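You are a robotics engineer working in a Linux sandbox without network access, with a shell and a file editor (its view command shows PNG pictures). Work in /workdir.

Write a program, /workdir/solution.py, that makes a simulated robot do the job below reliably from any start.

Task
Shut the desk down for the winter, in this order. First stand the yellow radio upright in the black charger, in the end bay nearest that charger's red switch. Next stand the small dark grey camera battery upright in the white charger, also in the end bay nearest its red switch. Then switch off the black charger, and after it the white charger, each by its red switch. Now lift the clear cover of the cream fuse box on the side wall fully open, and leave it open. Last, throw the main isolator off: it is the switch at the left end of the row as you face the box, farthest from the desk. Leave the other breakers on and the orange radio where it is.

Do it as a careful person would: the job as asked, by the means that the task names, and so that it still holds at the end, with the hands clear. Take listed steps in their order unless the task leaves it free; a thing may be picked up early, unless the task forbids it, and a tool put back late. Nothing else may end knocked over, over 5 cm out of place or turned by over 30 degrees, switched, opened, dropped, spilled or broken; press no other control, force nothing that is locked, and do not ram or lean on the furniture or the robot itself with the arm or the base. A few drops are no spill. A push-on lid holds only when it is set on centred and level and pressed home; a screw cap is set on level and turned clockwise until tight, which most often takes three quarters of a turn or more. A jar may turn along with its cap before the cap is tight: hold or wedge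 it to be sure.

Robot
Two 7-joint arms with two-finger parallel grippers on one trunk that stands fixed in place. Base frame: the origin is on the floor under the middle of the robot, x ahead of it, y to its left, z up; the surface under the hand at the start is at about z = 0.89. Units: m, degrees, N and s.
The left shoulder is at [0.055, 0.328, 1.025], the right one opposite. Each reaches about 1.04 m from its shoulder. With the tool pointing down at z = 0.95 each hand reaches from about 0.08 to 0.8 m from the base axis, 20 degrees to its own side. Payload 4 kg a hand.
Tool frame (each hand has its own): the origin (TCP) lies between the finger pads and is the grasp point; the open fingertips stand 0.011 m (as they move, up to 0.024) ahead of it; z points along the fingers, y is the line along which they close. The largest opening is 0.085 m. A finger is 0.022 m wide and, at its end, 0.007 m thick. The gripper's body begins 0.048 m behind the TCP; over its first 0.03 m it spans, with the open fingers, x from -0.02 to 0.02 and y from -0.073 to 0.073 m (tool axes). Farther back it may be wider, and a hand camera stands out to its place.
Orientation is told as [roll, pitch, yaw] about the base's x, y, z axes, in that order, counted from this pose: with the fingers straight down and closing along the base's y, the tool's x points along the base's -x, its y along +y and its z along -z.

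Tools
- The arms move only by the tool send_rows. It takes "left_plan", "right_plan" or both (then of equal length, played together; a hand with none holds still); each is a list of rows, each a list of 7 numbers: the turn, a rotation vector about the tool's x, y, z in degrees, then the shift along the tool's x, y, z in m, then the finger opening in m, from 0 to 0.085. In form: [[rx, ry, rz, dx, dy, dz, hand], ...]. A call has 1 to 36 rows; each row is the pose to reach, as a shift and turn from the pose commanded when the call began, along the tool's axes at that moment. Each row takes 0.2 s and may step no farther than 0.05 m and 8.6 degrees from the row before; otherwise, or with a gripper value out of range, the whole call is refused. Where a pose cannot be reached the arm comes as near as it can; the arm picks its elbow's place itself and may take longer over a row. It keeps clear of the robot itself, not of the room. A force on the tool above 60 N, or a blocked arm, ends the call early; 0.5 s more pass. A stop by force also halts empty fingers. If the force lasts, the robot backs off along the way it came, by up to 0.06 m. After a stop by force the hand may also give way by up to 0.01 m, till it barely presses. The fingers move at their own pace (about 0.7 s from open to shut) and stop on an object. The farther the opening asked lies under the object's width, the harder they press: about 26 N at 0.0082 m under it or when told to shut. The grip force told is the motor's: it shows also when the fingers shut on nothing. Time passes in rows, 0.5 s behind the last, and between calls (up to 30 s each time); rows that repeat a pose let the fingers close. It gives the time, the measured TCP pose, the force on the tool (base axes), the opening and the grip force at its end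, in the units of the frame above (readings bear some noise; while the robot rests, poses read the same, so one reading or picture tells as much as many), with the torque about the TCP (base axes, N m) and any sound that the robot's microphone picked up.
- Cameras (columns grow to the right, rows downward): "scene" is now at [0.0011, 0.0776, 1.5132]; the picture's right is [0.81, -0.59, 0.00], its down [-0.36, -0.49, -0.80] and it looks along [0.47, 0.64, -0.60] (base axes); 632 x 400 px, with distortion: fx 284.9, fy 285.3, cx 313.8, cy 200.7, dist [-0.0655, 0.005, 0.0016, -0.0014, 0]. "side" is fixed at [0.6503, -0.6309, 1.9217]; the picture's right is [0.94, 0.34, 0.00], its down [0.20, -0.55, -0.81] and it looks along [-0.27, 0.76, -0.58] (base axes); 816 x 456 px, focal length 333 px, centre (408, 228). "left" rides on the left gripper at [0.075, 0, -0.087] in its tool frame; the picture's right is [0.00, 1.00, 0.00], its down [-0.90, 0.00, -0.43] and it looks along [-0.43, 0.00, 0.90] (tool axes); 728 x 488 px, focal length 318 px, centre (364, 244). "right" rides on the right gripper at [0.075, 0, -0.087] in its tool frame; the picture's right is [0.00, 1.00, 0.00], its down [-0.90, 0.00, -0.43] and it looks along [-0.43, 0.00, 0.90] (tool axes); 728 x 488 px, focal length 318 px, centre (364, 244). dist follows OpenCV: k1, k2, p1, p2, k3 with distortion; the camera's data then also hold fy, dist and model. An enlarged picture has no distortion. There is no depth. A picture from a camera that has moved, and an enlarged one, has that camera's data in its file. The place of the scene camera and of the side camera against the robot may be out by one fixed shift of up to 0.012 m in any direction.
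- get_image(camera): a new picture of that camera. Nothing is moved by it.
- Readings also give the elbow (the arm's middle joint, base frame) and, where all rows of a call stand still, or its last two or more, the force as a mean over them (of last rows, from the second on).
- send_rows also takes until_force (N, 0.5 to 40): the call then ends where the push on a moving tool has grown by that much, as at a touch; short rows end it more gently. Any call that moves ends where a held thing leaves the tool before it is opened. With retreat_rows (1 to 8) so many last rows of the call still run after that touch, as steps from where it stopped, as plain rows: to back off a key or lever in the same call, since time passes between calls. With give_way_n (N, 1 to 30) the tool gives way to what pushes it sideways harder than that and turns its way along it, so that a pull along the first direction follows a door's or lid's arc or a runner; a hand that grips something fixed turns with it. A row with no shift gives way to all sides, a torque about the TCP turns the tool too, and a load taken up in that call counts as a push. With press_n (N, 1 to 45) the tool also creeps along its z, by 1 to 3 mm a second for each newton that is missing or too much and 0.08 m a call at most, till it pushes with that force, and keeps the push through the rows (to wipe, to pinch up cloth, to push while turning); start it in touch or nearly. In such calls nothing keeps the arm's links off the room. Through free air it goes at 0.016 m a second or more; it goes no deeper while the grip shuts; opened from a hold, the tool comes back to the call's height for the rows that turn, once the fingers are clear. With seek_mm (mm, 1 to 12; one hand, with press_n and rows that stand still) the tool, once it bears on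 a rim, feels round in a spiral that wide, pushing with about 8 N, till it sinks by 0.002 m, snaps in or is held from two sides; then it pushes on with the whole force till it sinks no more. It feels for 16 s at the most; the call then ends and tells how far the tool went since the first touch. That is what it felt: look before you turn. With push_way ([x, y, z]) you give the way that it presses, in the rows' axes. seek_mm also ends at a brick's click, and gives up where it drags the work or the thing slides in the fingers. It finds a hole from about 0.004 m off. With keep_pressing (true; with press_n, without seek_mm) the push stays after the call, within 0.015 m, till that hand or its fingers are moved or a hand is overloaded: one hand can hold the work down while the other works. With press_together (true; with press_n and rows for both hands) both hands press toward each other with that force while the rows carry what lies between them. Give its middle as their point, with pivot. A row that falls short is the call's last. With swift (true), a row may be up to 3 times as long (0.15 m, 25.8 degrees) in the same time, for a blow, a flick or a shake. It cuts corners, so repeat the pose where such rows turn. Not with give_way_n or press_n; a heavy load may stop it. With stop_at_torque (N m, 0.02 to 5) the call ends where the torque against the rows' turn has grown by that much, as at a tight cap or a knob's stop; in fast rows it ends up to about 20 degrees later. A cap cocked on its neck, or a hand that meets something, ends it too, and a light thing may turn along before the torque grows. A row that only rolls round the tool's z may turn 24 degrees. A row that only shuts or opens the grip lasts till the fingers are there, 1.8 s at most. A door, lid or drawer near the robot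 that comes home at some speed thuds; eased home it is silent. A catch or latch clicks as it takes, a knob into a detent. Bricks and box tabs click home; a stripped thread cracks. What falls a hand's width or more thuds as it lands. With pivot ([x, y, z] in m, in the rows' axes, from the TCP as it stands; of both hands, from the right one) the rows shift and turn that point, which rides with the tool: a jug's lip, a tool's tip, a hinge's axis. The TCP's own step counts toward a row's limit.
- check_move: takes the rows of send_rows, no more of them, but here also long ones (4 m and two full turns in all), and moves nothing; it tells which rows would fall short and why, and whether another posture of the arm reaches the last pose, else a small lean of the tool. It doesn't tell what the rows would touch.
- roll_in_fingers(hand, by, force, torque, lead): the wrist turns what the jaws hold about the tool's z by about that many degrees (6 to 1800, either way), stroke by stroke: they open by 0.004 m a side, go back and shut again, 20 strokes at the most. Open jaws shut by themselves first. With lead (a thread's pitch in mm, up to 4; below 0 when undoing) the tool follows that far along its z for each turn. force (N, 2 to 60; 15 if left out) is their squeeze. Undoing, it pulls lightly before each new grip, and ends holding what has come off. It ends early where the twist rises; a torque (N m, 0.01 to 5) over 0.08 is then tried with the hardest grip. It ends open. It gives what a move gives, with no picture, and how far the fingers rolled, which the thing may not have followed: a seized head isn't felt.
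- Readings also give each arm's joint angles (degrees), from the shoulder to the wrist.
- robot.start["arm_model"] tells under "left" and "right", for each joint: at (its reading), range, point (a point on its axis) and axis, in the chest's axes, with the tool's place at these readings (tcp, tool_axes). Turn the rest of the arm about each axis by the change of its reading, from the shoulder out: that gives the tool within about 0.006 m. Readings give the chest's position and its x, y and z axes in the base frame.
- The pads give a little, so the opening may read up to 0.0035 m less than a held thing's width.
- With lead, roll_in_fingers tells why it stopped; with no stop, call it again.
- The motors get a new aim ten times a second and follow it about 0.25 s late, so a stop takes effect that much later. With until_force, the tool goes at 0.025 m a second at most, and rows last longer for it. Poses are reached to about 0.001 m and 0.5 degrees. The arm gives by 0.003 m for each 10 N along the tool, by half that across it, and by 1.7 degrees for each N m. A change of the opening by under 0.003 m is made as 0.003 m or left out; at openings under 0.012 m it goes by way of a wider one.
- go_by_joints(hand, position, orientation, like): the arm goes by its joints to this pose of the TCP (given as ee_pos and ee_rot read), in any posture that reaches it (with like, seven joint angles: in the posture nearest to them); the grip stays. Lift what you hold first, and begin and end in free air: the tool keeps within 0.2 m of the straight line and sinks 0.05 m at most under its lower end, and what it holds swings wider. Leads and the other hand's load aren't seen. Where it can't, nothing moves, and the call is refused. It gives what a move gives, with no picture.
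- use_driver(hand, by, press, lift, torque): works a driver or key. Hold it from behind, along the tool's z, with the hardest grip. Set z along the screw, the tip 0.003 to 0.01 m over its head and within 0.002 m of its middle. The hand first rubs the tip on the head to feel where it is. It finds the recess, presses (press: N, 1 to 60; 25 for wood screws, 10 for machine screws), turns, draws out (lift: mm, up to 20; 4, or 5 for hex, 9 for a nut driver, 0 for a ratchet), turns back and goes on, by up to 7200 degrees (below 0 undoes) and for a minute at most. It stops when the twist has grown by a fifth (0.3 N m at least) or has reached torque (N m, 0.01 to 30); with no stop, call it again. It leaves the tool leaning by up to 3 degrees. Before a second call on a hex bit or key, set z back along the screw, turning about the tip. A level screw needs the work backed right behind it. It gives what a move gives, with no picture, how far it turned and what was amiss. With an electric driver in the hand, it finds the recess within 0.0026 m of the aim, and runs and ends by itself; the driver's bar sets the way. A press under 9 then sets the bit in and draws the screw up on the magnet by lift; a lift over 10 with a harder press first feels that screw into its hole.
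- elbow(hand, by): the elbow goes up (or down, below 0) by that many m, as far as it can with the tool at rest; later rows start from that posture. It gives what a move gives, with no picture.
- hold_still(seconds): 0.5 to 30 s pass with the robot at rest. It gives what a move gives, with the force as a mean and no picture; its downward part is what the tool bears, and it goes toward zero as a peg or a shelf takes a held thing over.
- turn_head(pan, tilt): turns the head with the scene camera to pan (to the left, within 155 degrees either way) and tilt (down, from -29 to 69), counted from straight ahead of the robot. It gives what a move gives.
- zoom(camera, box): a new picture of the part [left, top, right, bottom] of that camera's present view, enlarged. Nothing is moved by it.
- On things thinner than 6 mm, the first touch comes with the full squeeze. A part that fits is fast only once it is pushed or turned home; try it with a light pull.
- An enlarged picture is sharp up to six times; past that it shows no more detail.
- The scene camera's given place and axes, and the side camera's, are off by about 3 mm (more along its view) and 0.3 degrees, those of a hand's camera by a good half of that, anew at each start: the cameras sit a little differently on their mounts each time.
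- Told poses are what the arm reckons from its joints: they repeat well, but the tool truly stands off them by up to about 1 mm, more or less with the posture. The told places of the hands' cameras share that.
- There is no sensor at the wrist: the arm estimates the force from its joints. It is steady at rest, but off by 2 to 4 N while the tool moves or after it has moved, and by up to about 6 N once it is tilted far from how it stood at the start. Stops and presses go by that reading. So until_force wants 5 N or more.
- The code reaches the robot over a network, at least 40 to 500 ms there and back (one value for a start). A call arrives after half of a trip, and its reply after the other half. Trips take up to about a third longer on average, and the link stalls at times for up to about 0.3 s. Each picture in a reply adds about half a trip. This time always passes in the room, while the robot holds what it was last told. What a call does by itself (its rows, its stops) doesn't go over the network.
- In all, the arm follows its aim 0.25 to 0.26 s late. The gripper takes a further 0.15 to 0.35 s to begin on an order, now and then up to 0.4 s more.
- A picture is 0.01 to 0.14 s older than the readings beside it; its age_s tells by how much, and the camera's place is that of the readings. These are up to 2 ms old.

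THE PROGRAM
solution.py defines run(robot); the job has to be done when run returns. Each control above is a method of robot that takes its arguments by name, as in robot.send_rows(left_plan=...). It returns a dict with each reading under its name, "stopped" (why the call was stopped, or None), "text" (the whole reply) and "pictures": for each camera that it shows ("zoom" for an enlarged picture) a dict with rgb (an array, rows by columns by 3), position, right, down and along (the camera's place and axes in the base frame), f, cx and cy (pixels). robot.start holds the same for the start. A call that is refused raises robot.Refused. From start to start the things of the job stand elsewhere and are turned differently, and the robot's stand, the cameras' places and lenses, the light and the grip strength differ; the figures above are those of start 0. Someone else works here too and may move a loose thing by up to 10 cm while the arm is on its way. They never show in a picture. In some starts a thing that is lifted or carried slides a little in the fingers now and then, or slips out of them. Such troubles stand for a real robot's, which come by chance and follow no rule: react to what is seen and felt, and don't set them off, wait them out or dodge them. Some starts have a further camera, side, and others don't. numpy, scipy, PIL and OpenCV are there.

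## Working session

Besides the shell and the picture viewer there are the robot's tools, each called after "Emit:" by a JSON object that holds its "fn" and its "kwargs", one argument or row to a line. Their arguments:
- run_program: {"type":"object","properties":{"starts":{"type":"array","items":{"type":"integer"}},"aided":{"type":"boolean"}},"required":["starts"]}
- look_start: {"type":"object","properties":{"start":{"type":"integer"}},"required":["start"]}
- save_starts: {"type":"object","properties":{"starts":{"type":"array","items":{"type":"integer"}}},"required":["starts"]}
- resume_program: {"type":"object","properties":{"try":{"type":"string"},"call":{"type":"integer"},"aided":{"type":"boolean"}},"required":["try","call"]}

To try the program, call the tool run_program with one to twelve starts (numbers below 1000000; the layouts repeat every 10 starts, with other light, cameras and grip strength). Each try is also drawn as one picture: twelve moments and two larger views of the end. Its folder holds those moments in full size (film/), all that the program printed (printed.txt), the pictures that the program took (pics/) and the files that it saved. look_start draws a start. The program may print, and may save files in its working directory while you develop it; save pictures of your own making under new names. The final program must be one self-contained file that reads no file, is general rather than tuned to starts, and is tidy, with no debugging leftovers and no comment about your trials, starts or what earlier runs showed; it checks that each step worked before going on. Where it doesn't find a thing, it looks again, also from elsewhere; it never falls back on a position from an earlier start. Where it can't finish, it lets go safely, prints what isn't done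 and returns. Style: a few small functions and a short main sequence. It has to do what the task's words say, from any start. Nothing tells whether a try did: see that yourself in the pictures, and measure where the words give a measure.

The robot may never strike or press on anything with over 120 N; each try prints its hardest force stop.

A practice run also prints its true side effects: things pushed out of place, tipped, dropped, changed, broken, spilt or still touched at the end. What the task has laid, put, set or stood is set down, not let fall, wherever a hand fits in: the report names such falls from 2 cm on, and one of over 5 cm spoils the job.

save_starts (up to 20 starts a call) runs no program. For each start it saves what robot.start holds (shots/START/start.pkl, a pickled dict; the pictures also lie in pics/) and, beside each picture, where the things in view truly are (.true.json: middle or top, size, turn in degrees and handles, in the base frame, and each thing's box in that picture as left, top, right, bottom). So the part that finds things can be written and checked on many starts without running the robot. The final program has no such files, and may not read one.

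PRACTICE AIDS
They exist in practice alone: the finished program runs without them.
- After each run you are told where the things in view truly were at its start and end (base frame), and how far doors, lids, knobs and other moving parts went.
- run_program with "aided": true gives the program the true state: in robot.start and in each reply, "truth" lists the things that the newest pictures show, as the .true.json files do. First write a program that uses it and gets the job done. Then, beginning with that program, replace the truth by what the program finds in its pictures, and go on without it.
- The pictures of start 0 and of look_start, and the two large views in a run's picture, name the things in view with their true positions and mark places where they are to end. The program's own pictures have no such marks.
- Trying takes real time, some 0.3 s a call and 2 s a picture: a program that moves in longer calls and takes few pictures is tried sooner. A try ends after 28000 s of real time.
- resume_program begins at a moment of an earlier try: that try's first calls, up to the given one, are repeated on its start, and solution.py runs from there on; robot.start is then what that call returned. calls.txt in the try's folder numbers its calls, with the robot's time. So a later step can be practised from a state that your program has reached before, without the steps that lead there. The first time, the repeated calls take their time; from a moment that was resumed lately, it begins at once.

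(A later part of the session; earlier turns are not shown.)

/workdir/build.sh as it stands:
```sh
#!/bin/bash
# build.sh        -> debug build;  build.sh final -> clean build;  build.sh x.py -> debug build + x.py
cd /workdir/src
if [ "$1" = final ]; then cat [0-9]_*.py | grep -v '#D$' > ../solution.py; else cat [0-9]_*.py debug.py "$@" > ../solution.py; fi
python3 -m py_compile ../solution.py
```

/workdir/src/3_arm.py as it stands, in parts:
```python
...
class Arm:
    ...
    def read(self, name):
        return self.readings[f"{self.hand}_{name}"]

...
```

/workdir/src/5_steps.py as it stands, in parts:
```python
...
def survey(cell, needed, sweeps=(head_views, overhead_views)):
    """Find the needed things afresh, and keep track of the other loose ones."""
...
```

```bash
cd /workdir && cat src/5_steps.py
```

```text
# ---------------------------------------------------------------- looking round

def hand_views(cell, sights, distance):
    """Pictures by a hand, one for each (point, attitudes to choose from) that is within reach."""
    for point, attitudes in sights:
        gazes = [cell.arms[0].gaze(point, distance, attitude) for attitude in attitudes]
        with suppress(OutOfReach):
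            arm, _ = cell.begin(Option(0.2 * k, [gaze], 0.085, None) for k, gaze in enumerate(gazes))
            yield arm.view()


def head_views(cell, hints):
    """Pictures of the desk by the head, nearest to the hints first."""
    def remoteness(tile):
        way = turn("yz", tile[1], tile[0])[:3, 0]
        return min(dist(cell.lens.origin + way * (DESK - cell.lens.origin[2]) / way[2], hint) for hint in hints)

    cell.rest()
    for pan, tilt in sorted(product(range(-62, 63, 25), (36, 54)), key=remoteness):
        yield cell.view(pan, tilt)


def overhead_views(cell, hints):
    """Pictures of the desk by a hand, from above and from sides that the head does not see."""
    sights = [((*hint[:2], DESK), [aim(bearing(hint) + side * angle, 0) for angle in (135, 100, 170, 60)])
              for hint in hints for side in (1, -1)]
    return hand_views(cell, sights, 0.4)


def front_views(cell, hints):
    """Pictures of the first hint by a hand, from the robot's side: nearer than the head's, and so more exact."""
    attitudes = [aim(bearing(hints[0]) + angle, tilt) for tilt in (25, 40) for angle in (0, -20, 20)]
    sights = [((*hints[0][:2], DESK), [turn("z", side) @ one for one in attitudes]) for side in (0, -40, 40)]
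    return hand_views(cell, sights, 0.48)


def survey(cell, needed, sweeps=(head_views, overhead_views)):
    """Find the needed things afresh, and keep track of the other loose ones."""
    missing = [*needed, *cell.loose(*needed)]
    hints = [thing.pose[:3, 3] for thing in missing if thing.pose is not None] or [(0.6, 0, DESK)]
    for sweep in sweeps:
        for view in sweep(cell, hints):
            missing = [thing for thing in missing if not thing.find(view)]
            if not any(thing in needed or thing.pose is None for thing in missing):
                return
        hints = [thing.pose[:3, 3] for thing in (*missing, *cell.things) if thing.pose is not None][:4] or hints
    if missing[0] in needed:
        raise Trouble(f"the {missing[0].name} is nowhere to be seen")


def keep_out(black, white):
    """The walls, the cabinet and the cluttered end of the desk, placed by the chargers between them."""
    return [box(black.pose, (0.1, 2), ALL, ALL), box(black.pose, (-0.04, 2), (-0.17, 2), (0.325, 2)),
            box(black.pose, (-0.85, 2), (0.36, 2), ALL), box(white.pose, (-0.45, 2), (-2, -0.14), (-1, 0.2))]


def take_stock(cell, black, white):
    survey(cell, [black, white])
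    cell.room, cell.side_wall = keep_out(black, white), black.pose @ shift(y=0.4) @ turn("z", 90)


# ---------------------------------------------------------------- standing things in their bays

def holds(thing, sides):
    """Ways to take a thing from these sides: (cost, side, the width between the fingers, the tool in its frame)."""
    tilts, reaches, bite = thing.holds
    for side, tilt, reach in product(sides, tilts, reaches):
        depth, width = thing.size[1::-1] if side % 180 else thing.size[:2]
        tips = turn("z", side) @ shift(reach - depth / 2, 0, thing.size[2] - bite) @ aim(0, tilt)
        yield (tilt - tilts[0]) / 15 + (reaches[0] - reach) * 200, side, width, tips @ shift(z=-tip(width))


Goal = namedtuple("Goal", "cost bay sides")
Transfer = namedtuple("Transfer", "bay side width hold height sidestep")
Route = namedtuple("Route", "look take lift carry pause hover seat leave")


def drawn_back(pose):
    return shift(z=0.075) @ pose @ shift(z=-0.035)


def route(start, plan):
    """The tool's poses on the way from the thing to the bay: level at the plan's height, then to a pause before it."""
    take = start @ plan.hold
    lift = shift(z=plan.height) @ take
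    pause, seat = (plan.bay @ offset @ turn("z", -plan.side) @ plan.hold
                   for offset in (shift(-0.072, -plan.sidestep, 0.055), BASE))
    rise = pause[2, 3] - lift[2, 3]
    level = difference(lift, shift(z=-rise) @ pause)
    carry = moved(lift, level * np.clip(1 - 2 * rise / np.linalg.norm(level[3:]), 0, 1))
    return Route(take @ shift(z=-0.1), take, lift, carry, pause, shift(z=0.033) @ seat, seat, drawn_back(seat))


def transfers(cell, thing, start, goals):
    """The options for taking a thing from the start pose to one of the goals."""
    for goal in goals:
        for cost, side, width, hold in holds(thing, goal.sides):
            load = np.insert(place(np.linalg.inv(hold), thing.points()), 3, 0.004, 1)
            for height, sidestep in product((0.015, 0.06, 0.12, 0.21), (0, 0.035)):
                plan = Transfer(goal.bay, side, width, hold, height, sidestep)
                way = route(start, plan)
                if way.take[2, 2] < 0 and any(arm.spans(way) for arm in cell.arms):
                    legs = ((way[:2], hand_balls(width + 0.029)), (way[2:5], np.r_[hand_balls(width), load]),
                            (way[4:], hand_balls(width + 0.016)))
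                    risk = sum(cell.risk(poses, balls, thing) for poses, balls in legs)
                    yield Option(goal.cost + cost + 15 * height + 5 * sidestep + risk, way, width + 0.029, plan)


def waysides(cell, thing, goal, attitudes, swings):
    """The free spots on the desk from which the thing, in one of these attitudes, can best be taken to the goal.
    The hand may come to them swung round from the front by right angles, and so hold the thing by other sides."""
    spots = [goal.bay @ shift(x, y, DESK - goal.bay[2, 3]) @ attitude
             for x, y, attitude in product((-0.18, -0.27, -0.36), (-0.2, -0.1, 0, 0.1), attitudes)]
    spots = [spot for spot in spots if gap(place(spot, thing.points()), 0, cell.boxes(thing)) > 0.03]
    costs = [cell.rehearse(list(transfers(cell, thing, spot, [goal]))) for spot in spots]
    print("   waysides", *(min(99, int(c)) for c in costs))  #D
    return [Goal(costs[k], spots[k] @ turn("z", swing), (swing, swing + 180))
            for k in np.argsort(costs)[:8] for swing in swings if costs[k] < STUCK]


def approach(cell, arm, thing, hold):
    """Go in to the thing with the open hand, watching it on the way; tells whether it stayed as expected."""
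    for back in (0.045, 0):
        expected = thing.pose
        found = thing.find(arm.view(thing.middle(), 0.2)) or thing.find(arm.view())
        thing.pose = min(thing.pose, thing.pose @ turn("z", 180), key=lambda pose: apart(expected, pose)[0])
        check(thing.name, thing.pose)  #D
        if not found or (apart(expected, thing.pose) > (20, 0.03)).any():
            print("Trouble (minor):", "moved" if found else "not found", thing.name)  #D
            arm.move(shift(z=0.06) @ arm.pose)
            if not found:
                survey(cell, [thing], (overhead_views, head_views))
            return False
        take = thing.pose @ hold
        arm.move(take @ shift(z=-back - 0.035), take @ shift(z=-back), pace=0.015)
    return True


def pick_up(cell, thing, goals):
    """Take the thing in a hold that suits one of the goals: (arm, plan)."""
    for _ in range(3):
        arm, plan = cell.begin(transfers(cell, thing, thing.pose, goals))
        if approach(cell, arm, thing, plan.hold):
            arm.clasp(plan.width)
            return arm, plan
    raise Trouble(f"the {thing.name} is not where it was")


def check_grip(arm, thing):
    if not arm.holds():
        raise Trouble(f"the {thing.name} is not in the fingers")


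def seen_hold(arm, thing, hold):
    """The tool's pose in the held thing's frame, as the hand's camera shows it."""
    check_grip(arm, thing)
    pose = arm.pose @ np.linalg.inv(hold)
    view = arm.view(thing.middle(pose), thing.size[2] + 0.05)
    check(thing.name, pose)  #D
    record("held", thing.name, pose, arm.pose)  #D
    pose, share = thing.trace(view, pose, arm.pose, [0, 0.3, 0, 0.003, 0.002, 0.003], 0.007)
    print(f"   held {share:.2f}")  #D
    if share < 0.45:
        raise Trouble(f"the {thing.name} has slipped in the fingers")
    check(thing.name, pose)  #D
    return np.linalg.inv(pose) @ arm.pose


def lower(arm, seat, depth):
    """Lower the held thing until something bears it; tells how far above the seat the tool is then."""
    arm.send([shift(z=-depth) @ seat], pace=0.003, until_force=7)
    return arm.pose[2, 3] - seat[2, 3]


def insert(arm, thing, plan, charger):
    """From the pause before the bay: measure, go over it and lower the thing; if it lands on the rim, aim beside."""
    for y, x in sorted(product((0, 0.003, -0.003), repeat=2), key=np.count_nonzero):
        hold = seen_hold(arm, thing, plan.hold)
        charger.refit(arm.view())
        check(charger.name, charger.pose)  #D
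        pause, seat = arm.pose, charger.pose @ shift(x, y) @ turn("z", -plan.side) @ hold
        arm.move(shift(z=charger.rim + 0.01) @ seat, pace=0.015)
        height = lower(arm, seat, 0.008)
        print(f"   seated {height * 1000:.1f} F {arm.read('contact_force')} off {(difference(charger.pose, arm.pose @ np.linalg.inv(hold) @ turn('z', plan.side)) * [1, 1, 1, 1000, 1000, 1000]).round(1)} side {plan.side}"); peek(arm, thing, charger)  #D
        check_grip(arm, thing)
        if height < charger.rim / 2:
            return charger.pose
        arm.move(shift(z=0.02) @ arm.pose, pause)
    raise Trouble(f"the {thing.name} does not go into its bay")


def set_down(arm, thing, plan):
    """From the pause before a spot on the desk: stand the thing there."""
    spot = plan.bay @ turn("z", -plan.side)
    seat = spot @ seen_hold(arm, thing, plan.hold)
    arm.move(shift(z=0.02) @ seat)
    lower(arm, seat, 0.012)
    return spot


def put_back(arm, way):
    """Return what is held to where it was taken."""
    if apart(arm.pose, way.take)[1] > 0.02:
        raised = shift(z=max(0, way.pause[2, 3] - arm.pose[2, 3])) @ arm.pose
        arm.send([raised, way.carry, way.lift], until_force=20)
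    lower(arm, way.take, 0.012)


def transfer(cell, thing, goals, put, *where):
    """Carry the thing to one of the goals and put it there, or else put it back; then let go."""
    arm, plan = pick_up(cell, thing, goals)
    way = route(thing.pose, plan)
    try:
        check_grip(arm, thing)
        arm.move(way.lift, way.carry, way.pause, pace=0.02)
        thing.pose = put(arm, thing, plan, *where)
    except Exception:
        if arm.holds():
            put_back(arm, way)
        raise
    finally:
        arm.grip(plan.width + 0.016)
        arm.send([drawn_back(arm.pose)], pace=0.015)


def set_aside(cell, thing, goal):
    """Move the thing to a better spot on the desk: upright, or if that cannot be done, lying."""
    standing = [turn("z", azimuth) for azimuth in (0, 40, -40)]
    lying = [shift(z=thing.size[0] / 2) @ turn("yz", 90, azimuth) for azimuth in (0, 90, -90)]
    try:
        transfer(cell, thing, waysides(cell, thing, goal, standing, (0, 90, -90)), set_down)
    except OutOfReach:
        transfer(cell, thing, waysides(cell, thing, goal, lying, (0,)), set_down)


def fetch(cell, thing, charger):
    """Take the thing to the end bay, by way of a better spot on the desk if need be."""
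    survey(cell, [thing])
    if thing.pose[2, 2] < 0.5:
        survey(cell, [thing], (overhead_views,))
    survey(cell, [charger], (front_views, head_views))
    check(charger.name, charger.pose); check(thing.name, thing.pose)  #D
    cell.rest()
    goal = Goal(0, charger.pose, (0, 180))
    try:
        transfer(cell, thing, [goal], insert, charger)
    except OutOfReach:
        set_aside(cell, thing, goal)
        transfer(cell, thing, [goal], insert, charger)


def dock(cell, thing, charger):
    if charger.load is None:
        fetch(cell, thing, charger)
        cell.things.remove(thing)
        charger.load = thing
    arm, _ = cell.begin(strokes(cell, charger))
    if not charger.charges(arm.view()):
        cell.things.append(thing)
        charger.load = None
        raise Trouble(f"the {charger.name} does not show the {thing.name} in its bay")


# ---------------------------------------------------------------- the chargers' switches

def stroke(charger, attitude):
    """The way of the shut fingers: look, come in behind the switch, draw it forward and lift off."""
    tips = place(attitude, list(product((-0.011, 0.011), (-0.007, 0.007), (tip(0),))))
    edge = tips[tips[:, 2] < tips[:, 2].min() + 0.001]
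    edge = edge[edge[:, 0] < edge[:, 0].min() + 0.001].mean(0)
    frame = charger.pose @ shift(*charger.pivot) @ shift(*-edge)
    spots = ((0.012, 0.045), (0.017, 0.01), (0.004, 0.013), (-0.007, 0.014), (-0.007, 0.05))
    poses = [frame @ shift(x, 0, z) @ attitude for x, z in spots]
    return [shift(z=0.02) @ poses[0] @ shift(z=-0.06), *poses]


def strokes(cell, charger):
    for azimuth, tilt in product((0, -20, 20), (25, 32, 40, 50)):
        poses = stroke(charger, aim(azimuth, tilt))
        cost = abs(azimuth) / 10 + (tilt - 25) / 20 + cell.risk(poses, hand_balls(0), charger)
        yield Option(cost, poses, 0, aim(azimuth, tilt))


def is_off(arm, charger):
    view = arm.view()
    charger.refit(view)
    lean = charger.lean(view, charger.pose)
    check(charger.name, charger.pose); print(f"   lean {lean}")  #D
    if lean is None:
        raise Trouble(f"the switch of the {charger.name} is not in sight")
    return lean < 0


def switch_off(cell, charger):
    arm, attitude = cell.begin(strokes(cell, charger))
    for _ in range(4):
        if is_off(arm, charger):
            return
        look, over, behind, *pull, _ = stroke(charger, attitude)
        arm.move(over)
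        if not arm.send([behind], pace=0.005, until_force=10):
            arm.send(pull, pace=0.003, until_force=20)
        arm.move(shift(z=0.035) @ arm.pose, look)
    raise Trouble(f"the {charger.name} stays on")


# ---------------------------------------------------------------- the fuse box

def wall_sights(cell):
    """Spots along the side wall, starting opposite the robot."""
    spots = place(cell.side_wall, list(product((0,), np.arange(0.3, 1, 0.15), (0.42, 0.58))))
    facing = turn("z", bearing(cell.side_wall[:3, 0]))
    attitudes = [facing @ aim(azimuth, tilt) for azimuth in (-20, -35, 0) for tilt in (75, 90, 60)]
    return [(spot, attitudes) for spot in sorted(spots, key=lambda spot: dist(spot, (0, 0, 1.45)))]


def locate(cell, fuse_box):
    """Find the fuse box, and measure it from close by."""
    if fuse_box.pose is None and not fuse_box.find(hand_views(cell, wall_sights(cell), 0.34), cell.side_wall):
        raise Trouble("the fuse box is nowhere to be seen")
    check(fuse_box.name, fuse_box.pose)  #D
    lever, facing = place(fuse_box.pose, fuse_box.LEVER), turn("z", bearing(cell.side_wall[:3, 0]))
    ways = ((-20, 105), (-25, 70), (0, 105), (-40, 90), (0, 70), (20, 105))
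    if not fuse_box.find(hand_views(cell, [(lever, [facing @ aim(*way)]) for way in ways], 0.3), cell.side_wall):
        fuse_box.pose = None
        raise Trouble("the fuse box is not where it seemed")
    check(fuse_box.name, fuse_box.pose)  #D


def hook(fuse_box, attitude, angle):
    """The pose in which the shut fingertips bear the cover's lower edge at that angle."""
    risen = min(1, angle / 60)
    edge = place(turn("y", angle), [-0.023 - 0.02 * risen, 0, -0.126 + 0.009 * risen])
    return fuse_box.pose @ shift(*edge) @ attitude @ shift(0.011, 0, -tip(0))


def lifts(fuse_box):
    for azimuth, tilt in product((0, -20, 20, -40, 40), (110, 100, 120)):
        arc = [hook(fuse_box, aim(azimuth, tilt), angle) for angle in (0, 50, 105)]
        under = shift(z=-0.035) @ arc[0]
        poses = [shift(z=-0.01) @ under @ shift(z=-0.12), under, *arc]
        yield Option(abs(azimuth) / 30 + abs(tilt - 110) / 20, poses, 0, (aim(azimuth, tilt), poses))


def open_cover(cell, fuse_box):
    locate(cell, fuse_box)
    arm, (attitude, poses) = cell.begin(lifts(fuse_box))
    arm.move(*poses[1:3], pace=0.01, until_force=15)
    arm.move(*(hook(fuse_box, attitude, angle) for angle in range(10, 90, 10)), until_force=20)
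    stopped = arm.send([hook(fuse_box, attitude, angle) for angle in (90, 100, 108)], pace=0.003, until_force=8)
    short = apart(arm.pose, hook(fuse_box, attitude, 100))[1]
    print(f"   cover {bool(stopped)} {short:.4f}", arm.read("contact_force")); check("cover")  #D
    arm.move(shift(z=-0.06) @ arm.pose @ shift(z=-0.05))
    if not stopped or short > 0.014:
        raise Trouble("the cover did not come to its stop")
    fuse_box.is_open = True


def thrust(fuse_box, attitude):
    """The way of the shut fingers: look, come in over the lever, press it down and draw back."""
    spots = ((-0.12, 0), (-0.04, 0.016), (0.002, 0.016), (0.002, -0.016))
    frame = fuse_box.pose @ shift(*fuse_box.LEVER)
    return [frame @ shift(x, 0.001, z) @ attitude @ shift(-0.011, 0, -tip(0)) for x, z in spots]


def throw_isolator(cell, fuse_box):
    locate(cell, fuse_box)
    attitudes = [(abs(azimuth) / 10 + abs(tilt - 100) / 10, aim(azimuth, tilt))
                 for azimuth, tilt in product((0, -15, 15), (100, 90))]
    arm, attitude = cell.begin(Option(cost, thrust(fuse_box, one), 0, one) for cost, one in attitudes)
    look, before, over, down = thrust(fuse_box, attitude)
    for _ in range(3):
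        offset = fuse_box.lever(arm.view(), fuse_box.pose)
        print("   lever", offset); check("breaker")  #D
        if offset is None:
            raise Trouble("the isolator is not in sight")
        if offset[2] < -0.007:
            arm.send([shift(z=-0.03) @ look @ shift(z=-0.06)], until_force=15)
            return
        arm.move(before)
        if not arm.send([over], pace=0.005, until_force=8):
            arm.send([down], pace=0.003, until_force=15)
        arm.move(arm.pose @ shift(z=-0.04), look)
    raise Trouble("the isolator stays on")


# ---------------------------------------------------------------- the job

def attempt(cell, step, *things):
    """Try a step a few times, looking for its charger anew after trouble; tells whether it worked."""
    for again in range(6):
        try:
            if again and isinstance(things[-1], Charger):
                with suppress(Trouble):
                    survey(cell, things[-1:], (front_views, head_views))
            step(cell, *things)
            return True
        except (Trouble, cell.robot.Refused, ValueError) as trouble:
            print(f"Trouble: {trouble}.")
    return False


def run(robot):
    (yellow, orange, battery), (black, white), fuse_box = loose_things(), chargers(), FuseBox()
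    cell = Cell(robot, [yellow, orange, battery, black, white, fuse_box])
    watch(cell)  #D
    steps = [("find the chargers", take_stock, black, white),
             ("stand the yellow radio in the black charger", dock, yellow, black),
             ("stand the battery in the white charger", dock, battery, white),
             ("switch off the black charger", switch_off, black),
             ("switch off the white charger", switch_off, white),
             ("open the fuse box", open_cover, fuse_box),
             ("throw the main isolator off", throw_isolator, fuse_box)]
    while steps and attempt(cell, *steps[0][1:]):
        print(f"Done: {steps.pop(0)[0]}.")
    for words, *_ in steps:
        print(f"Not done: {words}.")
    finish()  #D
```

```bash
cd /workdir && cat src/debug.py && cat runs/024_start121/calls.txt | sed -n 25,60p | cut -c1-200
```

```text
import builtins, pickle, time
LOG, STATE = [], {}
def print(*a, **k):
    """all to log.txt, only the main lines to the console"""
    text = ' '.join(str(x) for x in a)
    if STATE.get('cell'):
        with open('log.txt', 'a') as f: f.write(f"{STATE['cell'].readings.get('clock', 0):6.1f} {text}\n")
        if text.startswith(('Trouble', 'Not done')): builtins.print(text[:150])
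    else: builtins.print(text, **k)
def tell(pose):
    return f"[{pose[0,3]:.4f} {pose[1,3]:.4f} {pose[2,3]:.4f}] yaw {bearing(pose[:3,1]):.1f} tilt {np.degrees(np.arccos(pose[2,2].clip(-1,1))):.1f}"
def watch(cell):
    STATE['cell'] = cell; STATE['t'] = time.time(); open('log.txt', 'w').close()
NAMES = {'yellow radio': 'beach radio', 'battery': 'camera battery', 'black charger': 'radio charger switch', 'white charger': 'camera battery charger switch',
         'fuse box': 'fuse box main breaker', 'cover': 'fuse box cover', 'breaker': 'fuse box main breaker'}
def check(name, pose=None):
    """compare with the truth (aided only)"""
    cell = STATE.get('cell')
    if cell is None or 'truth' not in cell.robot.start: return
    truth = [t for t in STATE['truth'] if t['name'] == NAMES[name]]
    if not truth: return print(f"      ? {name} not in view")
    if pose is None: return print(f"      = {name} now {truth[0].get('now')}")
    if 'pivot' in truth[0]:
        t = truth[0]; local = {'black charger': (-0.064, -0.023, -0.003), 'white charger': (-0.064, -0.011, -0.003), 'fuse box': (-0.006, 0.116, -0.051)}[name]
        err = (place(pose, local) - t['pivot']) @ pose[:3, :3] * 1000
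        yaw = (bearing(pose[:3, 1]) - bearing(t['axis']) + 90) % 180 - 90
        return print(f"      = {name} err {err.round(1)} yaw {yaw:.1f} now {t['now']}")
    t = min(truth, key=lambda t: dist(t['centre'], pose[:3, 3]))
    mid = place(pose, [0, 0, 0.092 if 'radio' in name else 0.021])
    err = (mid - t['centre']) @ pose[:3, :3] * 1000
    print(f"      = {name} err {err.round(1)} yaw {(bearing(pose[:3, 1]) - t['yaw'] + 90) % 180 - 90:.1f} tilt {np.degrees(np.arccos(pose[2,2].clip(-1,1))):.1f}/{t.get('tilt')} foot {t['foot_top_z'][0]}")
def finish():
    print(f"end real {time.time() - STATE['t']:.0f}")
def noted(reply):
    STATE['truth'] = reply.get('truth') or []; STATE['n'] = STATE.get('n', -1) + 1
def record(kind, name, *data):
    if STATE.get('cell'):
        LOG.append((STATE['n'], kind, name, data, STATE['truth']))
        with open('record.pkl', 'wb') as f: pickle.dump(LOG, f)
def peek(arm, thing, charger):
    """true offset of the thing from its bay (aided only)"""
    if 'truth' not in arm.robot.start: return
    arm.view()
    bay = [t for t in STATE['truth'] if t['name'] == NAMES[charger.name].replace('switch', 'slot four')]
    ts = [t for t in STATE['truth'] if t['name'] == NAMES[thing.name]]
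    if bay and ts:
        t = min(ts, key=lambda t: dist(t['centre'], bay[0]['top']))
        print('      = in bay', ((np.array(t['centre']) - bay[0]['top']) @ charger.pose[:3, :3] * 1000).round(1)[:2], 'yaw', (t['yaw'] - bay[0]['yaw'] + 90) % 180 - 90, 'tilt', t['tilt'], 'foot', t['foot_top_z'][0])
25 93.8 s send_rows
26 93.9 s zoom
27 95.6 s send_rows
28 98.0 s send_rows
29 101.7 s send_rows
30 101.8 s zoom
31 103.1 s send_rows
32 105.8 s send_rows
33 108.0 s send_rows
34 110.0 s send_rows
35 117.6 s send_rows
36 126.9 s send_rows
37 127.0 s zoom
38 128.9 s send_rows
39 129.0 s zoom
40 130.6 s send_rows
41 133.0 s send_rows
42 137.0 s send_rows
43 139.4 s send_rows
44 141.4 s send_rows
45 144.4 s send_rows
46 146.7 s send_rows
47 146.8 s zoom
48 151.6 s send_rows
49 151.7 s zoom
50 156.0 s send_rows
51 156.2 s zoom
52 159.3 s send_rows
53 159.4 s zoom
54 165.3 s send_rows
55 166.4 s turn_head
56 166.6 s zoom
57 168.0 s turn_head
58 168.2 s zoom
59 169.6 s turn_head
60 169.7 s zoom
```

```bash
cd /workdir/dev && ls && cat s1.py | head -80
```

```text
base.py
bench.py
col.py
collect.py
e2e.py
expl.py
f1.py
f10.py
f11.py
f2.py
f3.py
f4.py
f5.py
f6.py
f7.py
f8.py
f9.py
kin.py
led.py
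m1.py
m2.py
masks.py
off.py
rec.py
replay.py
s1.py
s2.py
sim.py
t1.py
t10.py
t11.py
t2.py
t20.py
t21.py
t22.py
t23.py
t24.py
t25.py
t26.py
t27.py
t28.py
t29.py
t3.py
t30.py
t31.py
t32.py
t33.py
t34.py
t35.py
t36.py
t37.py
t38.py
t39.py
t4.py
t40.py
t41.py
t42.py
t43.py
t44.py
t45.py
t46.py
t47.py
t48.py
t5.py
t50.py
t51.py
t52.py
t53.py
t54.py
t55.py
t56.py
t57.py
t58.py
t59.py
t6.py
t60.py
t61.py
t7.py
t8.py
t9.py
tri.py
v1.py
v2.py
v3.py
# stress: fetch from random poses.  s1.py seed count lying(0/1) thing(r/b)
exec(open('/workdir/dev/e2e.py').read().split("def rehearse")[0])
g=globals()
Arm.view=lambda *a:None; Thing.find=lambda *a:True; Charger.refit=lambda *a:None; Charger.charges=lambda *a:True; Cell.view=lambda *a:None; Charger.find=lambda *a:True
g['seen_hold']=lambda a,t,h:h; g['survey']=lambda cell,*a:cell.rest()
def lower(arm,seat,depth): arm.send([seat]); return 0
Arm.holds=lambda *a:True
seed,count,lying,kind=int(sys.argv[1]),int(sys.argv[2]),int(sys.argv[3]),sys.argv[4]
rng=np.random.default_rng(seed)
for k in range(count):
    n=int(rng.integers(10)); buf=io.StringIO(); t=time.time()
    with contextlib.redirect_stdout(io.StringIO()): cell,yel,ora,bat,black,white,R=world(n)
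    th,ch=(yel,black) if kind=='r' else (bat,white)
    if kind=='b': cell.things.remove(yel); black.load=yel
    while 1:
        if lying: f=rng.random(); xy=th.pose[:3,3]*(1-f)+f*place(ch.pose,[-.12,0,0])+rng.normal(size=3)*.02
        else: a=rng.random()*6.28; xy=th.pose[:3,3]+.1*np.array([np.cos(a),np.sin(a),0])*rng.uniform(.5,1)
        p=shift(*xy[:2],DESK)@turn('z',rng.uniform(0,360))
        if lying: p=p@shift(z=th.size[0]/2)@turn('y',90)@turn('z',180*rng.integers(2))
        if gap(place(p,th.points()),0,cell.boxes(th))>(.005 if lying else .02) and place(np.linalg.inv(R),p[:3,3])[0]>.23: break
    th.pose=p; res='FAIL'
    with contextlib.redirect_stdout(buf):
        for tr in range(2):
            try: fetch(cell,th,ch); res='ok'; break
            except Trouble as e: print('Trouble',e)
    out=[]
    for l in buf.getvalue().split('\n'):
        w=l.split()
        if l.startswith('   plan'): out.append(w[1][0]+w[2][1:]+':'+w[4].split('.')[0])
        elif l.startswith('Trouble'): out.append('['+l[8:30]+']')
        elif l.startswith('   waysides'): out.append('W')
    q=np.linalg.inv(R)@p
    print(n,res,f'{time.time()-t:.0f}s',q[:2,3].round(2),round(bearing(q[:3,2 if lying else 1])),' '.join(out),flush=True)
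```

```bash
cd /workdir/dev && export OMP_NUM_THREADS=1 && (timeout 560 python3 s1.py 71 20 1 r > /tmp/s1a.txt 2>&1 & timeout 560 python3 s1.py 72 20 1 b > /tmp/s1b.txt 2>&1; wait); cat /tmp/s1a.txt; echo; cat /tmp/s1b.txt
```

```text
9 FAIL 114s [0.46 0.41] -24 W W [it is out of reach] W W [it is out of reach]
3 ok 3s [0.52 0.34] -119 r0:5
9 ok 3s [0.44 0.43] -67 r0:4
4 ok 21s [0.47 0.25] 168 W l3:12 l0:5
2 ok 68s [0.49 0.35] 6 W W l0:13 l1:5
6 ok 42s [0.32 0.3 ] 2 W W r1:14 r0:5
4 ok 30s [0.54 0.34] 122 W W l0:14 l0:6
0 ok 3s [0.51 0.39] -148 l1:8
8 ok 4s [0.43 0.26] -52 l2:8
3 ok 3s [0.52 0.3 ] -69 r1:7
4 FAIL 58s [0.57 0.47] -159 W W [it is out of reach] W W [it is out of reach]
4 FAIL 54s [0.58 0.33] -98 W W [it is out of reach] W W [it is out of reach]
9 ok 4s [0.37 0.38] -176 r0:4
4 ok 3s [0.58 0.41] -166 l1:11
0 ok 43s [0.45 0.34] 169 W W l0:9 l0:4
9 ok 57s [0.37 0.41] 105 W W r0:10 r0:3
1 FAIL 47s [0.44 0.44] -24 W W [it is out of reach] W W [it is out of reach]
3 ok 3s [0.51 0.34] -127 r0:6

9 ok 5s [0.48 0.02] 157 r2:10
4 ok 3s [0.53 0.3 ] 125 l0:10
0 ok 5s [0.41 0.1 ] -173 l3:13
4 ok 6s [0.56 0.28] -159 l3:12
9 ok 3s [0.51 0.08] 112 r0:8
1 ok 43s [0.44 0.26] 56 W W r0:23 r2:11
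2 ok 4s [0.58 0.09] 176 l1:9
3 ok 52s [0.46 0.11] -25 W W r3:17 r1:11
9 ok 3s [0.49 0.04] 74 r1:10
3 ok 3s [0.5  0.08] 88 r1:9
0 ok 3s [0.33 0.17] -19 l2:10
7 ok 56s [0.54 0.12] -87 W W r2:18 r1:9
1 ok 2s [0.46 0.15] -171 r0:8
7 ok 50s [0.49 0.14] -10 W W r1:17 r1:10
6 ok 2s [0.5 0.2] -121 r0:8
1 ok 2s [0.46 0.21] -105 r0:9
7 ok 3s [0.58 0.11] -142 r1:12
3 ok 60s [0.51 0.09] -44 W W r6:18 r2:11
4 ok 3s [0.52 0.27] 100 l0:10
2 ok 4s [0.53 0.08] -176 l1:9
```

```bash
cd /workdir/dev && export OMP_NUM_THREADS=1 && cat s2.py | head -30; (timeout 560 python3 s1.py 73 30 0 r > /tmp/s1a.txt 2>&1 & timeout 560 python3 s1.py 74 30 0 b > /tmp/s1b.txt 2>&1; wait); cat /tmp/s1a.txt; echo; cat /tmp/s1b.txt
```

```text
# stress: whole random layouts (any stand), both fetches.  s2.py seed count [only k]
exec(open('/workdir/dev/e2e.py').read().split("def rehearse")[0])
g=globals()
Arm.view=lambda *a:None; Thing.find=lambda *a:True; Charger.refit=lambda *a:None; Charger.charges=lambda *a:True; Cell.view=lambda *a:None; Charger.find=lambda *a:True
g['seen_hold']=lambda a,t,h:h; g['survey']=lambda cell,*a:cell.rest()
def lower(arm,seat,depth): arm.send([seat]); return 0
Arm.holds=lambda *a:True
seed,count=int(sys.argv[1]),int(sys.argv[2]); only=[int(a) for a in sys.argv[3:]]
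rng=np.random.default_rng(seed); good=0
for k in range(count):
    n=int(rng.choice([0,2,8,3,1])); buf=io.StringIO(); t=time.time()
    while 1:
        a=rng.uniform([.27,.25,0],[.5,.48,180]); b=rng.uniform([.27,.03,0],[.57,.4,180])
        if dist(a[:2],b[:2])>.06 and dist(a[:2],(.478,.52))>.11: break
    if only and k not in only: continue
    RANDOM=np.random.default_rng(k)
    with contextlib.redirect_stdout(io.StringIO()): cell,yel,ora,bat,black,white,R=world(n)
    yel.pose=R@shift(*a[:2],DESK)@turn('z',a[2]-90); bat.pose=R@shift(*b[:2],DESK)@turn('z',b[2]-90); ora.pose=R@shift(.478,.52,DESK)@turn('z',-5)
    res='ok'
    with contextlib.redirect_stdout(buf):
        for th,ch in ((yel,black),(bat,white)):
            print('STEP')
            try: dock(cell,th,ch)
            except Trouble as e: res='FAIL-'+th.name[0]+' '+str(e)[:30]; break
    out=[]; good+=res=='ok'
    for l in buf.getvalue().split('\n'):
        w=l.split()
        if l.startswith('   plan'): out.append(w[1][0]+w[2][1:]+':'+w[4].split('.')[0])
        elif l.startswith('STEP'): out.append('|')
        elif l.startswith('   waysides'): out.append('W'+(' '.join(w[1:]).replace('1000.','x') if only else ''))
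8 ok 31s [0.38 0.33] 85 W l1:8 l1:6
4 ok 27s [0.46 0.21] 154 W l3:11 l1:2 l2:5
7 ok 4s [0.24 0.37] 176 r1:5
7 ok 3s [0.37 0.36] -171 r1:5
7 ok 4s [0.35 0.25] 164 r1:5
0 ok 23s [0.36 0.36] 112 W l0:7 l2:5
0 ok 25s [0.38 0.35] 64 W r1:8 r0:1 l0:4
3 ok 4s [0.43 0.28] 163 r1:5
8 ok 3s [0.34 0.27] -34 l1:5
9 ok 4s [0.26 0.4 ] -163 r1:4
0 ok 3s [0.44 0.39] 133 l1:4
3 ok 2s [0.56 0.25] -66 r0:5
2 ok 3s [0.54 0.36] -126 l0:6
4 ok 17s [0.52 0.21] 168 W l1:9 l1:6
3 ok 3s [0.45 0.36] -9 r1:5
9 ok 2s [0.43 0.41] 89 r0:5
5 ok 3s [0.32 0.38] 67 l0:3
3 ok 3s [0.53 0.34] 131 r0:5
9 ok 3s [0.41 0.42] 17 r1:5
6 ok 2s [0.37 0.31] 81 r0:4
7 ok 2s [0.32 0.4 ] -102 r0:4
5 ok 4s [0.37 0.39] -85 l1:5
2 ok 4s [0.56 0.33] 69 l0:4
0 ok 4s [0.45 0.25] -174 l1:4
9 ok 2s [0.31 0.46] 78 r0:5
2 ok 2s [0.49 0.28] 135 l0:5
5 ok 4s [0.42 0.39] -148 l1:5
2 ok 3s [0.42 0.39] -165 l2:6
6 ok 3s [0.25 0.28] -146 r1:5
2 ok 3s [0.47 0.28] -33 l1:5

1 ok 3s [0.31 0.27] 16 r1:6
8 ok 3s [0.49 0.09] 91 l0:5
9 ok 36s [0.52 0.09] -40 W r0:7 r0:5
7 ok 4s [0.46 0.22] 127 r1:6
3 ok 2s [0.39 0.25] 100 r0:5
7 ok 3s [0.4  0.24] -132 r0:5
4 ok 3s [0.46 0.35] -77 l0:5
3 ok 3s [0.32 0.16] 73 r0:5
1 ok 3s [0.31 0.35] 118 r0:5
6 ok 3s [0.46 0.42] -22 r0:6
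8 ok 3s [0.56 0.18] 26 l1:8
9 ok 3s [0.41 0.08] -171 r0:5
3 ok 2s [0.31 0.16] -36 r0:5
5 ok 3s [0.49 0.19] 82 l0:5
5 ok 2s [0.43 0.16] 126 l0:5
8 ok 3s [0.47 0.12] 96 l0:5
5 ok 2s [0.38 0.24] -104 l0:5
2 ok 3s [0.47 0.02] -116 l0:6
3 ok 3s [0.45 0.19] 44 r0:5
5 ok 3s [0.5  0.24] 103 l0:5
4 ok 2s [0.46 0.36] 78 l0:5
6 ok 2s [0.41 0.34] -91 r0:5
8 ok 3s [0.51 0.19] 127 l0:5
6 ok 2s [0.44 0.35] -65 r0:5
9 ok 3s [0.48 0.12] -120 r0:5
8 ok 3s [0.51 0.09] -119 l0:5
4 ok 4s [0.46 0.31] 117 l1:6
6 ok 3s [0.37 0.34] -6 r0:5
8 ok 3s [0.51 0.13] 97 l0:5
9 ok 2s [ 0.47 -0.01] 167 r0:6
```

Emit:
{"fn": "resume_program", "kwargs": {
  "try": "runs/024_start121",
  "call": 45,
  "aided": true
}}

```text
start 121: the program crashed; ended at 144 s after 0 calls; force stops 0; side effects: none; picture: runs/026_start121/film.png
truly, at the start (base frame, m): beach radio middle [0.677, -0.077, 0.982], turned -16.0 degrees; radio charger slot four top [0.948, -0.393, 0.915], turned -135.0 degrees; camera battery middle [0.635, -0.236, 0.911], turned -87.0 degrees; camera battery charger slot four top [0.689, -0.651, 0.915], turned -135.0 degrees; camera battery charger switch middle [0.64, -0.617, 0.922], turned to 50.0 degrees (shut 0.0, open 50.0); fuse box cover middle [0.796, 0.301, 1.407], turned to -0.0 degrees (shut 0.0, open 100.0); fuse box main breaker middle [0.725, 0.394, 1.431], turned to 28.0 degrees (shut -28.0, open 28.0); lesson card middle [0.366, -0.479, 0.89], turned -131.0 degrees; rubber stamp middle [0.239, -0.663, 0.929], turned -135.0 degrees; lantern switch middle [0.395, -0.727, 0.911], turned to -0.0 degrees (shut 0.0, open 50.0)
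truly, at the end (base frame, m): beach radio middle [0.848, -0.341, 0.982], turned -131.0 degrees; radio charger slot four top [0.948, -0.393, 0.915], turned -135.0 degrees; camera battery middle [0.635, -0.236, 0.911], turned -87.0 degrees; camera battery charger slot four top [0.689, -0.651, 0.915], turned -135.0 degrees; camera battery charger switch middle [0.64, -0.617, 0.922], turned to 50.0 degrees (shut 0.0, open 50.0); fuse box cover middle [0.796, 0.301, 1.407], turned to -0.0 degrees (shut 0.0, open 100.0); fuse box main breaker middle [0.725, 0.394, 1.431], turned to 28.0 degrees (shut -28.0, open 28.0); beach radio middle [0.847, -0.182, 0.982], turned -140.0 degrees; first aid cabinet door middle [0.994, -0.358, 1.48], turned to 0.0 degrees (shut 0.0, open 105.0); camera battery charger middle [0.741, -0.571, 0.911], turned -135.0 degrees; radio charger plug middle [1.087, -0.451, 1.03], turned -135.0 degrees; radio charger middle [1.024, -0.289, 0.911], turned -135.0 degrees; radio charger cord middle [1.076, -0.414, 0.922]
truly, parts that move: camera battery charger switch turns from 0 (shut) to 50 (open) degrees: 50 at the start, 50 to 50 on the way, 50 at the end; fuse box cover turns from 0 (shut) to 100 (open) degrees: -0 at the start, -0 to -0 on the way, -0 at the end; fuse box main breaker turns from -28 (shut) to 28 (open) degrees: 28 at the start, 28 to 28 on the way, 28 at the end; lantern switch turns from 0 (shut) to 50 (open) degrees: -0 at the start, -0 to -0 on the way, -0 at the end; lantern crank turns from 0 (shut) to 360 (open) degrees: 0 at the start, 0 to 0 on the way, 0 at the end; keys drawer of the desk slides from 0 (shut) to 420 (open) mm: 0 at the start, 0 to 0 on the way, 0 at the end; first aid cabinet door turns from 0 (shut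) to 105 (open) degrees: 0 at the start, 0 to 0 on the way, 0 at the end
Traceback (most recent call last):
  File "solution.py", line 1193, in run
    cell = Cell(robot, [yellow, orange, battery, black, white, fuse_box])
  File "solution.py", line 419, in __init__
    self.arms = [Arm(robot, self.readings, hand) for hand in ("left", "right")]
                 ~~~^^^^^^^^^^^^^^^^^^^^^^^^^^^^
  File "solution.py", line 276, in __init__
    self.lens = View(readings["pictures"][hand])
                     ~~~~~~~~~~~~~~~~~~~~^^^^^^
KeyError: 'left'
```

```bash
cd /workdir && cat > src/t_resume.py <<'EOF'


_run = run
def run(robot):
    for cam in ("left", "right", "scene"):
        r = robot.get_image(camera=cam)
        robot.start.setdefault("pictures", {})[cam] = r["pictures"][cam]
    _run(robot)
EOF
./build.sh t_resume.py && tail -12 solution.py
```

```text
    ts = [t for t in STATE['truth'] if t['name'] == NAMES[thing.name]]
    if bay and ts:
        t = min(ts, key=lambda t: dist(t['centre'], bay[0]['top']))
        print('      = in bay', ((np.array(t['centre']) - bay[0]['top']) @ charger.pose[:3, :3] * 1000).round(1)[:2], 'yaw', (t['yaw'] - bay[0]['yaw'] + 90) % 180 - 90, 'tilt', t['tilt'], 'foot', t['foot_top_z'][0])


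_run = run
def run(robot):
    for cam in ("left", "right", "scene"):
        r = robot.get_image(camera=cam)
        robot.start.setdefault("pictures", {})[cam] = r["pictures"][cam]
    _run(robot)
```

Emit:
{"fn": "resume_program", "kwargs": {
  "try": "runs/024_start121",
  "call": 45,
  "aided": true
}}

```text
start 121: the program ran to its end; ended at 325 s after 139 calls; force stops 0; side effects: none; picture: runs/027_start121/film.png
truly, at the start (base frame, m): beach radio middle [0.677, -0.077, 0.982], turned -16.0 degrees; radio charger slot four top [0.948, -0.393, 0.915], turned -135.0 degrees; camera battery middle [0.635, -0.236, 0.911], turned -87.0 degrees; camera battery charger slot four top [0.689, -0.651, 0.915], turned -135.0 degrees; camera battery charger switch middle [0.64, -0.617, 0.922], turned to 50.0 degrees (shut 0.0, open 50.0); fuse box cover middle [0.796, 0.301, 1.407], turned to -0.0 degrees (shut 0.0, open 100.0); fuse box main breaker middle [0.725, 0.394, 1.431], turned to 28.0 degrees (shut -28.0, open 28.0); lesson card middle [0.366, -0.479, 0.89], turned -131.0 degrees; rubber stamp middle [0.239, -0.663, 0.929], turned -135.0 degrees; lantern switch middle [0.395, -0.727, 0.911], turned to -0.0 degrees (shut 0.0, open 50.0)
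truly, at the end (base frame, m): beach radio middle [0.848, -0.341, 0.982], turned -131.0 degrees; radio charger slot four top [0.948, -0.393, 0.915], turned -135.0 degrees; camera battery middle [0.635, -0.236, 0.911], turned -87.0 degrees; camera battery charger slot four top [0.689, -0.651, 0.915], turned -135.0 degrees; camera battery charger switch middle [0.64, -0.617, 0.922], turned to 50.0 degrees (shut 0.0, open 50.0); fuse box cover middle [0.796, 0.301, 1.407], turned to -0.0 degrees (shut 0.0, open 100.0); fuse box main breaker middle [0.725, 0.394, 1.431], turned to 28.0 degrees (shut -28.0, open 28.0); rubber stamp middle [0.239, -0.663, 0.929], turned -135.0 degrees; small pot for sun cream middle [0.218, -0.826, 0.923], turned 16.0 degrees; lantern crank middle [0.448, -0.793, 1.061], turned to 0.0 degrees (shut 0.0, open 360.0); brass token middle [0.065, -0.871, 0.895], turned -136.0 degrees; lesson card middle [0.366, -0.479, 0.89], turned -131.0 degrees; lantern switch middle [0.395, -0.727, 0.911], turned to -0.0 degrees (shut 0.0, open 50.0); brass token middle [0.04, -0.897, 0.895], turned -134.0 degrees
truly, parts that move: camera battery charger switch turns from 0 (shut) to 50 (open) degrees: 50 at the start, 50 to 50 on the way, 50 at the end; fuse box cover turns from 0 (shut) to 100 (open) degrees: -0 at the start, -0 to -0 on the way, -0 at the end; fuse box main breaker turns from -28 (shut) to 28 (open) degrees: 28 at the start, 28 to 28 on the way, 28 at the end; lantern switch turns from 0 (shut) to 50 (open) degrees: -0 at the start, -0 to -0 on the way, -0 at the end; first aid cabinet door turns from 0 (shut) to 105 (open) degrees: 0 at the start, 0 to 0 on the way, 0 at the end; lantern crank turns from 0 (shut) to 360 (open) degrees: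 0 at the start, 0 to 0 on the way, 0 at the end; radio charger switch turns from 0 (shut) to 50 (open) degrees: 50 at the start, 50 to 50 on the way, 50 at the end
Trouble: the black charger is nowhere to be seen.
Trouble: the black charger is nowhere to be seen.
Trouble: the black charger is nowhere to be seen.
Trouble: the black charger is nowhere to be seen.
Trouble: the black charger is nowhere to be seen.
Trouble: the black charger is nowhere to be seen.
Not done: find the chargers.
Not done: stand the yellow radio in the black charger.
Not done: stand the battery in the white charger.
Not done: switch off the black charger.
Not done: switch off the white charger.
Not done: open the fuse box.
Not done: throw the main isolator off.
```

```bash
cd /workdir && cat runs/027_start121/log.txt | head -40 && python3 - <<'EOF'
import re
p='src/5_steps.py'; s=open(p).read()
s=s.replace("    survey(cell, [black, white])\n","    survey(cell, [black, white], (head_views, front_views, overhead_views))\n")
open(p,'w').write(s)
EOF
./build.sh t_resume.py
```

```text
 144.4    plan right e1 cost 3.4 own 0.0/0.0 of 8
 152.7    battery: score 0.94 [0.6470 -0.2333 0.8900] yaw 91.4 tilt 0.0 [0.94, 0.94, 0.72, 0.71]
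 156.8    orange radio: score 0.96 [0.8625 -0.1803 0.8900] yaw 42.6 tilt 0.0 [0.96]
 160.5    white charger: found of 10 [0.7050 -0.6535 0.9161] yaw 45.0 tilt 0.0
 160.5    yellow radio: score 0.89 [0.8621 -0.3425 0.8900] yaw -133.7 tilt 0.0 [0.89]
 170.3 Trouble: the black charger is nowhere to be seen.
 170.3    plan right e0 cost 1.0 own 0.0/0.0 of 6
 175.8    white charger: found of 14 [0.6876 -0.6494 0.9186] yaw 44.9 tilt 0.0
 175.8    yellow radio: score 0.56 [0.8542 -0.3422 0.8900] yaw -146.9 tilt 0.0 [0.56]
 175.8    battery: score 0.37 [0.3817 -0.7663 0.9070] yaw -115.7 tilt 90.0 [0.37]
 175.8    plan right e0 cost 1.0 own 0.0/0.0 of 8
 182.9    white charger: found of 12 [0.7073 -0.6553 0.9141] yaw 45.0 tilt 0.0
 182.9    yellow radio: score 0.96 [0.8625 -0.3417 0.8900] yaw 47.7 tilt 0.0 [0.96, 0.94]
 182.9    orange radio: score 0.94 [0.8605 -0.1834 0.8900] yaw -137.6 tilt 0.0 [0.94, 0.94]
 182.9    battery: score 0.93 [0.6476 -0.2376 0.8900] yaw 91.5 tilt 0.0 [0.93, 0.93, 0.93, 0.78]
 200.2 Trouble: the black charger is nowhere to be seen.
 200.2    plan right e0 cost 1.1 own 0.0/0.0 of 6
 205.9    white charger: found of 14 [0.6896 -0.6505 0.9157] yaw 44.9 tilt 0.0
 205.9    yellow radio: score 0.73 [0.8505 -0.3388 0.8900] yaw 52.0 tilt 0.0 [0.73]
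 205.9    battery: score 0.26 [0.3922 -0.7416 0.8900] yaw -119.2 tilt 0.0 [0.26, 0.24]
 205.9    plan right e0 cost 1.0 own 0.0/0.0 of 8
 213.3    white charger: found of 10 [0.7061 -0.6549 0.9148] yaw 45.0 tilt 0.0
 213.3    yellow radio: score 0.94 [0.8624 -0.3421 0.8900] yaw 50.9 tilt 0.0 [0.94, 0.93]
 213.3    orange radio: score 0.96 [0.8608 -0.1836 0.8900] yaw -137.1 tilt 0.0 [0.96, 0.96]
 213.3    battery: score 0.93 [0.6473 -0.2375 0.8900] yaw -87.8 tilt 0.0 [0.93, 0.93, 0.93, 0.78]
 230.9 Trouble: the black charger is nowhere to be seen.
 230.9    plan right e0 cost 1.0 own 0.0/0.0 of 6
 236.3    white charger: found of 14 [0.6887 -0.6505 0.9166] yaw 44.8 tilt 0.0
 236.3    yellow radio: score 0.78 [0.8509 -0.3388 0.8900] yaw 52.0 tilt 0.0 [0.78]
 236.3    plan right e0 cost 1.0 own 0.0/0.0 of 8
 244.8    white charger: found of 10 [0.7054 -0.6548 0.9152] yaw 45.0 tilt 0.0
 244.8    yellow radio: score 0.94 [0.8634 -0.3424 0.8900] yaw -129.7 tilt 0.0 [0.94, 0.94]
 244.8    orange radio: score 0.96 [0.8604 -0.1837 0.8900] yaw 43.0 tilt 0.0 [0.96, 0.96]
 244.8    battery: score 0.94 [0.6471 -0.2377 0.8900] yaw -84.6 tilt 0.0 [0.94, 0.93, 0.93, 0.77]
 262.9 Trouble: the black charger is nowhere to be seen.
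 262.9    plan right e0 cost 1.0 own 0.0/0.0 of 6
 268.2    white charger: found of 14 [0.6892 -0.6506 0.9160] yaw 45.0 tilt 0.0
 268.2    yellow radio: score 0.68 [0.8505 -0.3389 0.8900] yaw -129.0 tilt 0.0 [0.68]
 268.2    battery: score 0.25 [0.4124 -0.7156 0.9070] yaw 47.6 tilt 90.0 [0.25]
 268.2    plan right e0 cost 0.9 own 0.0/0.0 of 8
```

Emit:
{"fn": "resume_program", "kwargs": {
  "try": "runs/024_start121",
  "call": 45,
  "aided": true
}}

```text
start 121: the program ran to its end; ended at 560 s after 175 calls; force stops 0; side effects: none; picture: runs/028_start121/film.png
truly, at the start (base frame, m): beach radio middle [0.677, -0.077, 0.982], turned -16.0 degrees; radio charger slot four top [0.948, -0.393, 0.915], turned -135.0 degrees; camera battery middle [0.635, -0.236, 0.911], turned -87.0 degrees; camera battery charger slot four top [0.689, -0.651, 0.915], turned -135.0 degrees; camera battery charger switch middle [0.64, -0.617, 0.922], turned to 50.0 degrees (shut 0.0, open 50.0); fuse box cover middle [0.796, 0.301, 1.407], turned to -0.0 degrees (shut 0.0, open 100.0); fuse box main breaker middle [0.725, 0.394, 1.431], turned to 28.0 degrees (shut -28.0, open 28.0); lesson card middle [0.366, -0.479, 0.89], turned -131.0 degrees; rubber stamp middle [0.239, -0.663, 0.929], turned -135.0 degrees; lantern switch middle [0.395, -0.727, 0.911], turned to -0.0 degrees (shut 0.0, open 50.0)
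truly, at the end (base frame, m): beach radio middle [0.848, -0.341, 0.982], turned -131.0 degrees; radio charger slot four top [0.948, -0.393, 0.915], turned -135.0 degrees; camera battery middle [0.635, -0.236, 0.911], turned -87.0 degrees; camera battery charger slot four top [0.689, -0.651, 0.915], turned -135.0 degrees; camera battery charger switch middle [0.64, -0.617, 0.922], turned to 50.0 degrees (shut 0.0, open 50.0); fuse box cover middle [0.796, 0.301, 1.407], turned to -0.0 degrees (shut 0.0, open 100.0); fuse box main breaker middle [0.725, 0.394, 1.431], turned to 28.0 degrees (shut -28.0, open 28.0); rubber stamp middle [0.239, -0.663, 0.929], turned -135.0 degrees; small pot for sun cream middle [0.218, -0.826, 0.923], turned 16.0 degrees; lantern crank middle [0.448, -0.793, 1.061], turned to 0.0 degrees (shut 0.0, open 360.0); brass token middle [0.065, -0.871, 0.895], turned -136.0 degrees; lesson card middle [0.366, -0.479, 0.89], turned -131.0 degrees; lantern switch middle [0.395, -0.727, 0.911], turned to -0.0 degrees (shut 0.0, open 50.0); brass token middle [0.04, -0.897, 0.895], turned -134.0 degrees
truly, parts that move: camera battery charger switch turns from 0 (shut) to 50 (open) degrees: 50 at the start, 50 to 50 on the way, 50 at the end; fuse box cover turns from 0 (shut) to 100 (open) degrees: -0 at the start, -0 to -0 on the way, -0 at the end; fuse box main breaker turns from -28 (shut) to 28 (open) degrees: 28 at the start, 28 to 28 on the way, 28 at the end; lantern switch turns from 0 (shut) to 50 (open) degrees: -0 at the start, -0 to -0 on the way, -0 at the end; first aid cabinet door turns from 0 (shut) to 105 (open) degrees: 0 at the start, 0 to 0 on the way, 0 at the end; lantern crank turns from 0 (shut) to 360 (open) degrees: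 0 at the start, 0 to 0 on the way, 0 at the end; radio charger switch turns from 0 (shut) to 50 (open) degrees: 50 at the start, 50 to 50 on the way, 50 at the end; sun cream pump slides from 0 (shut) to 18 (open) mm: -0 at the start, -0 to -0 on the way, -0 at the end
Trouble: the black charger is nowhere to be seen.
Trouble: the black charger is nowhere to be seen.
Trouble: the black charger is nowhere to be seen.
Trouble: the black charger is nowhere to be seen.
Trouble: the black charger is nowhere to be seen.
Trouble: the black charger is nowhere to be seen.
Not done: find the chargers.
Not done: stand the yellow radio in the black charger.
Not done: stand the battery in the white charger.
Not done: switch off the black charger.
Not done: switch off the white charger.
Not done: open the fuse box.
Not done: throw the main isolator off.
```

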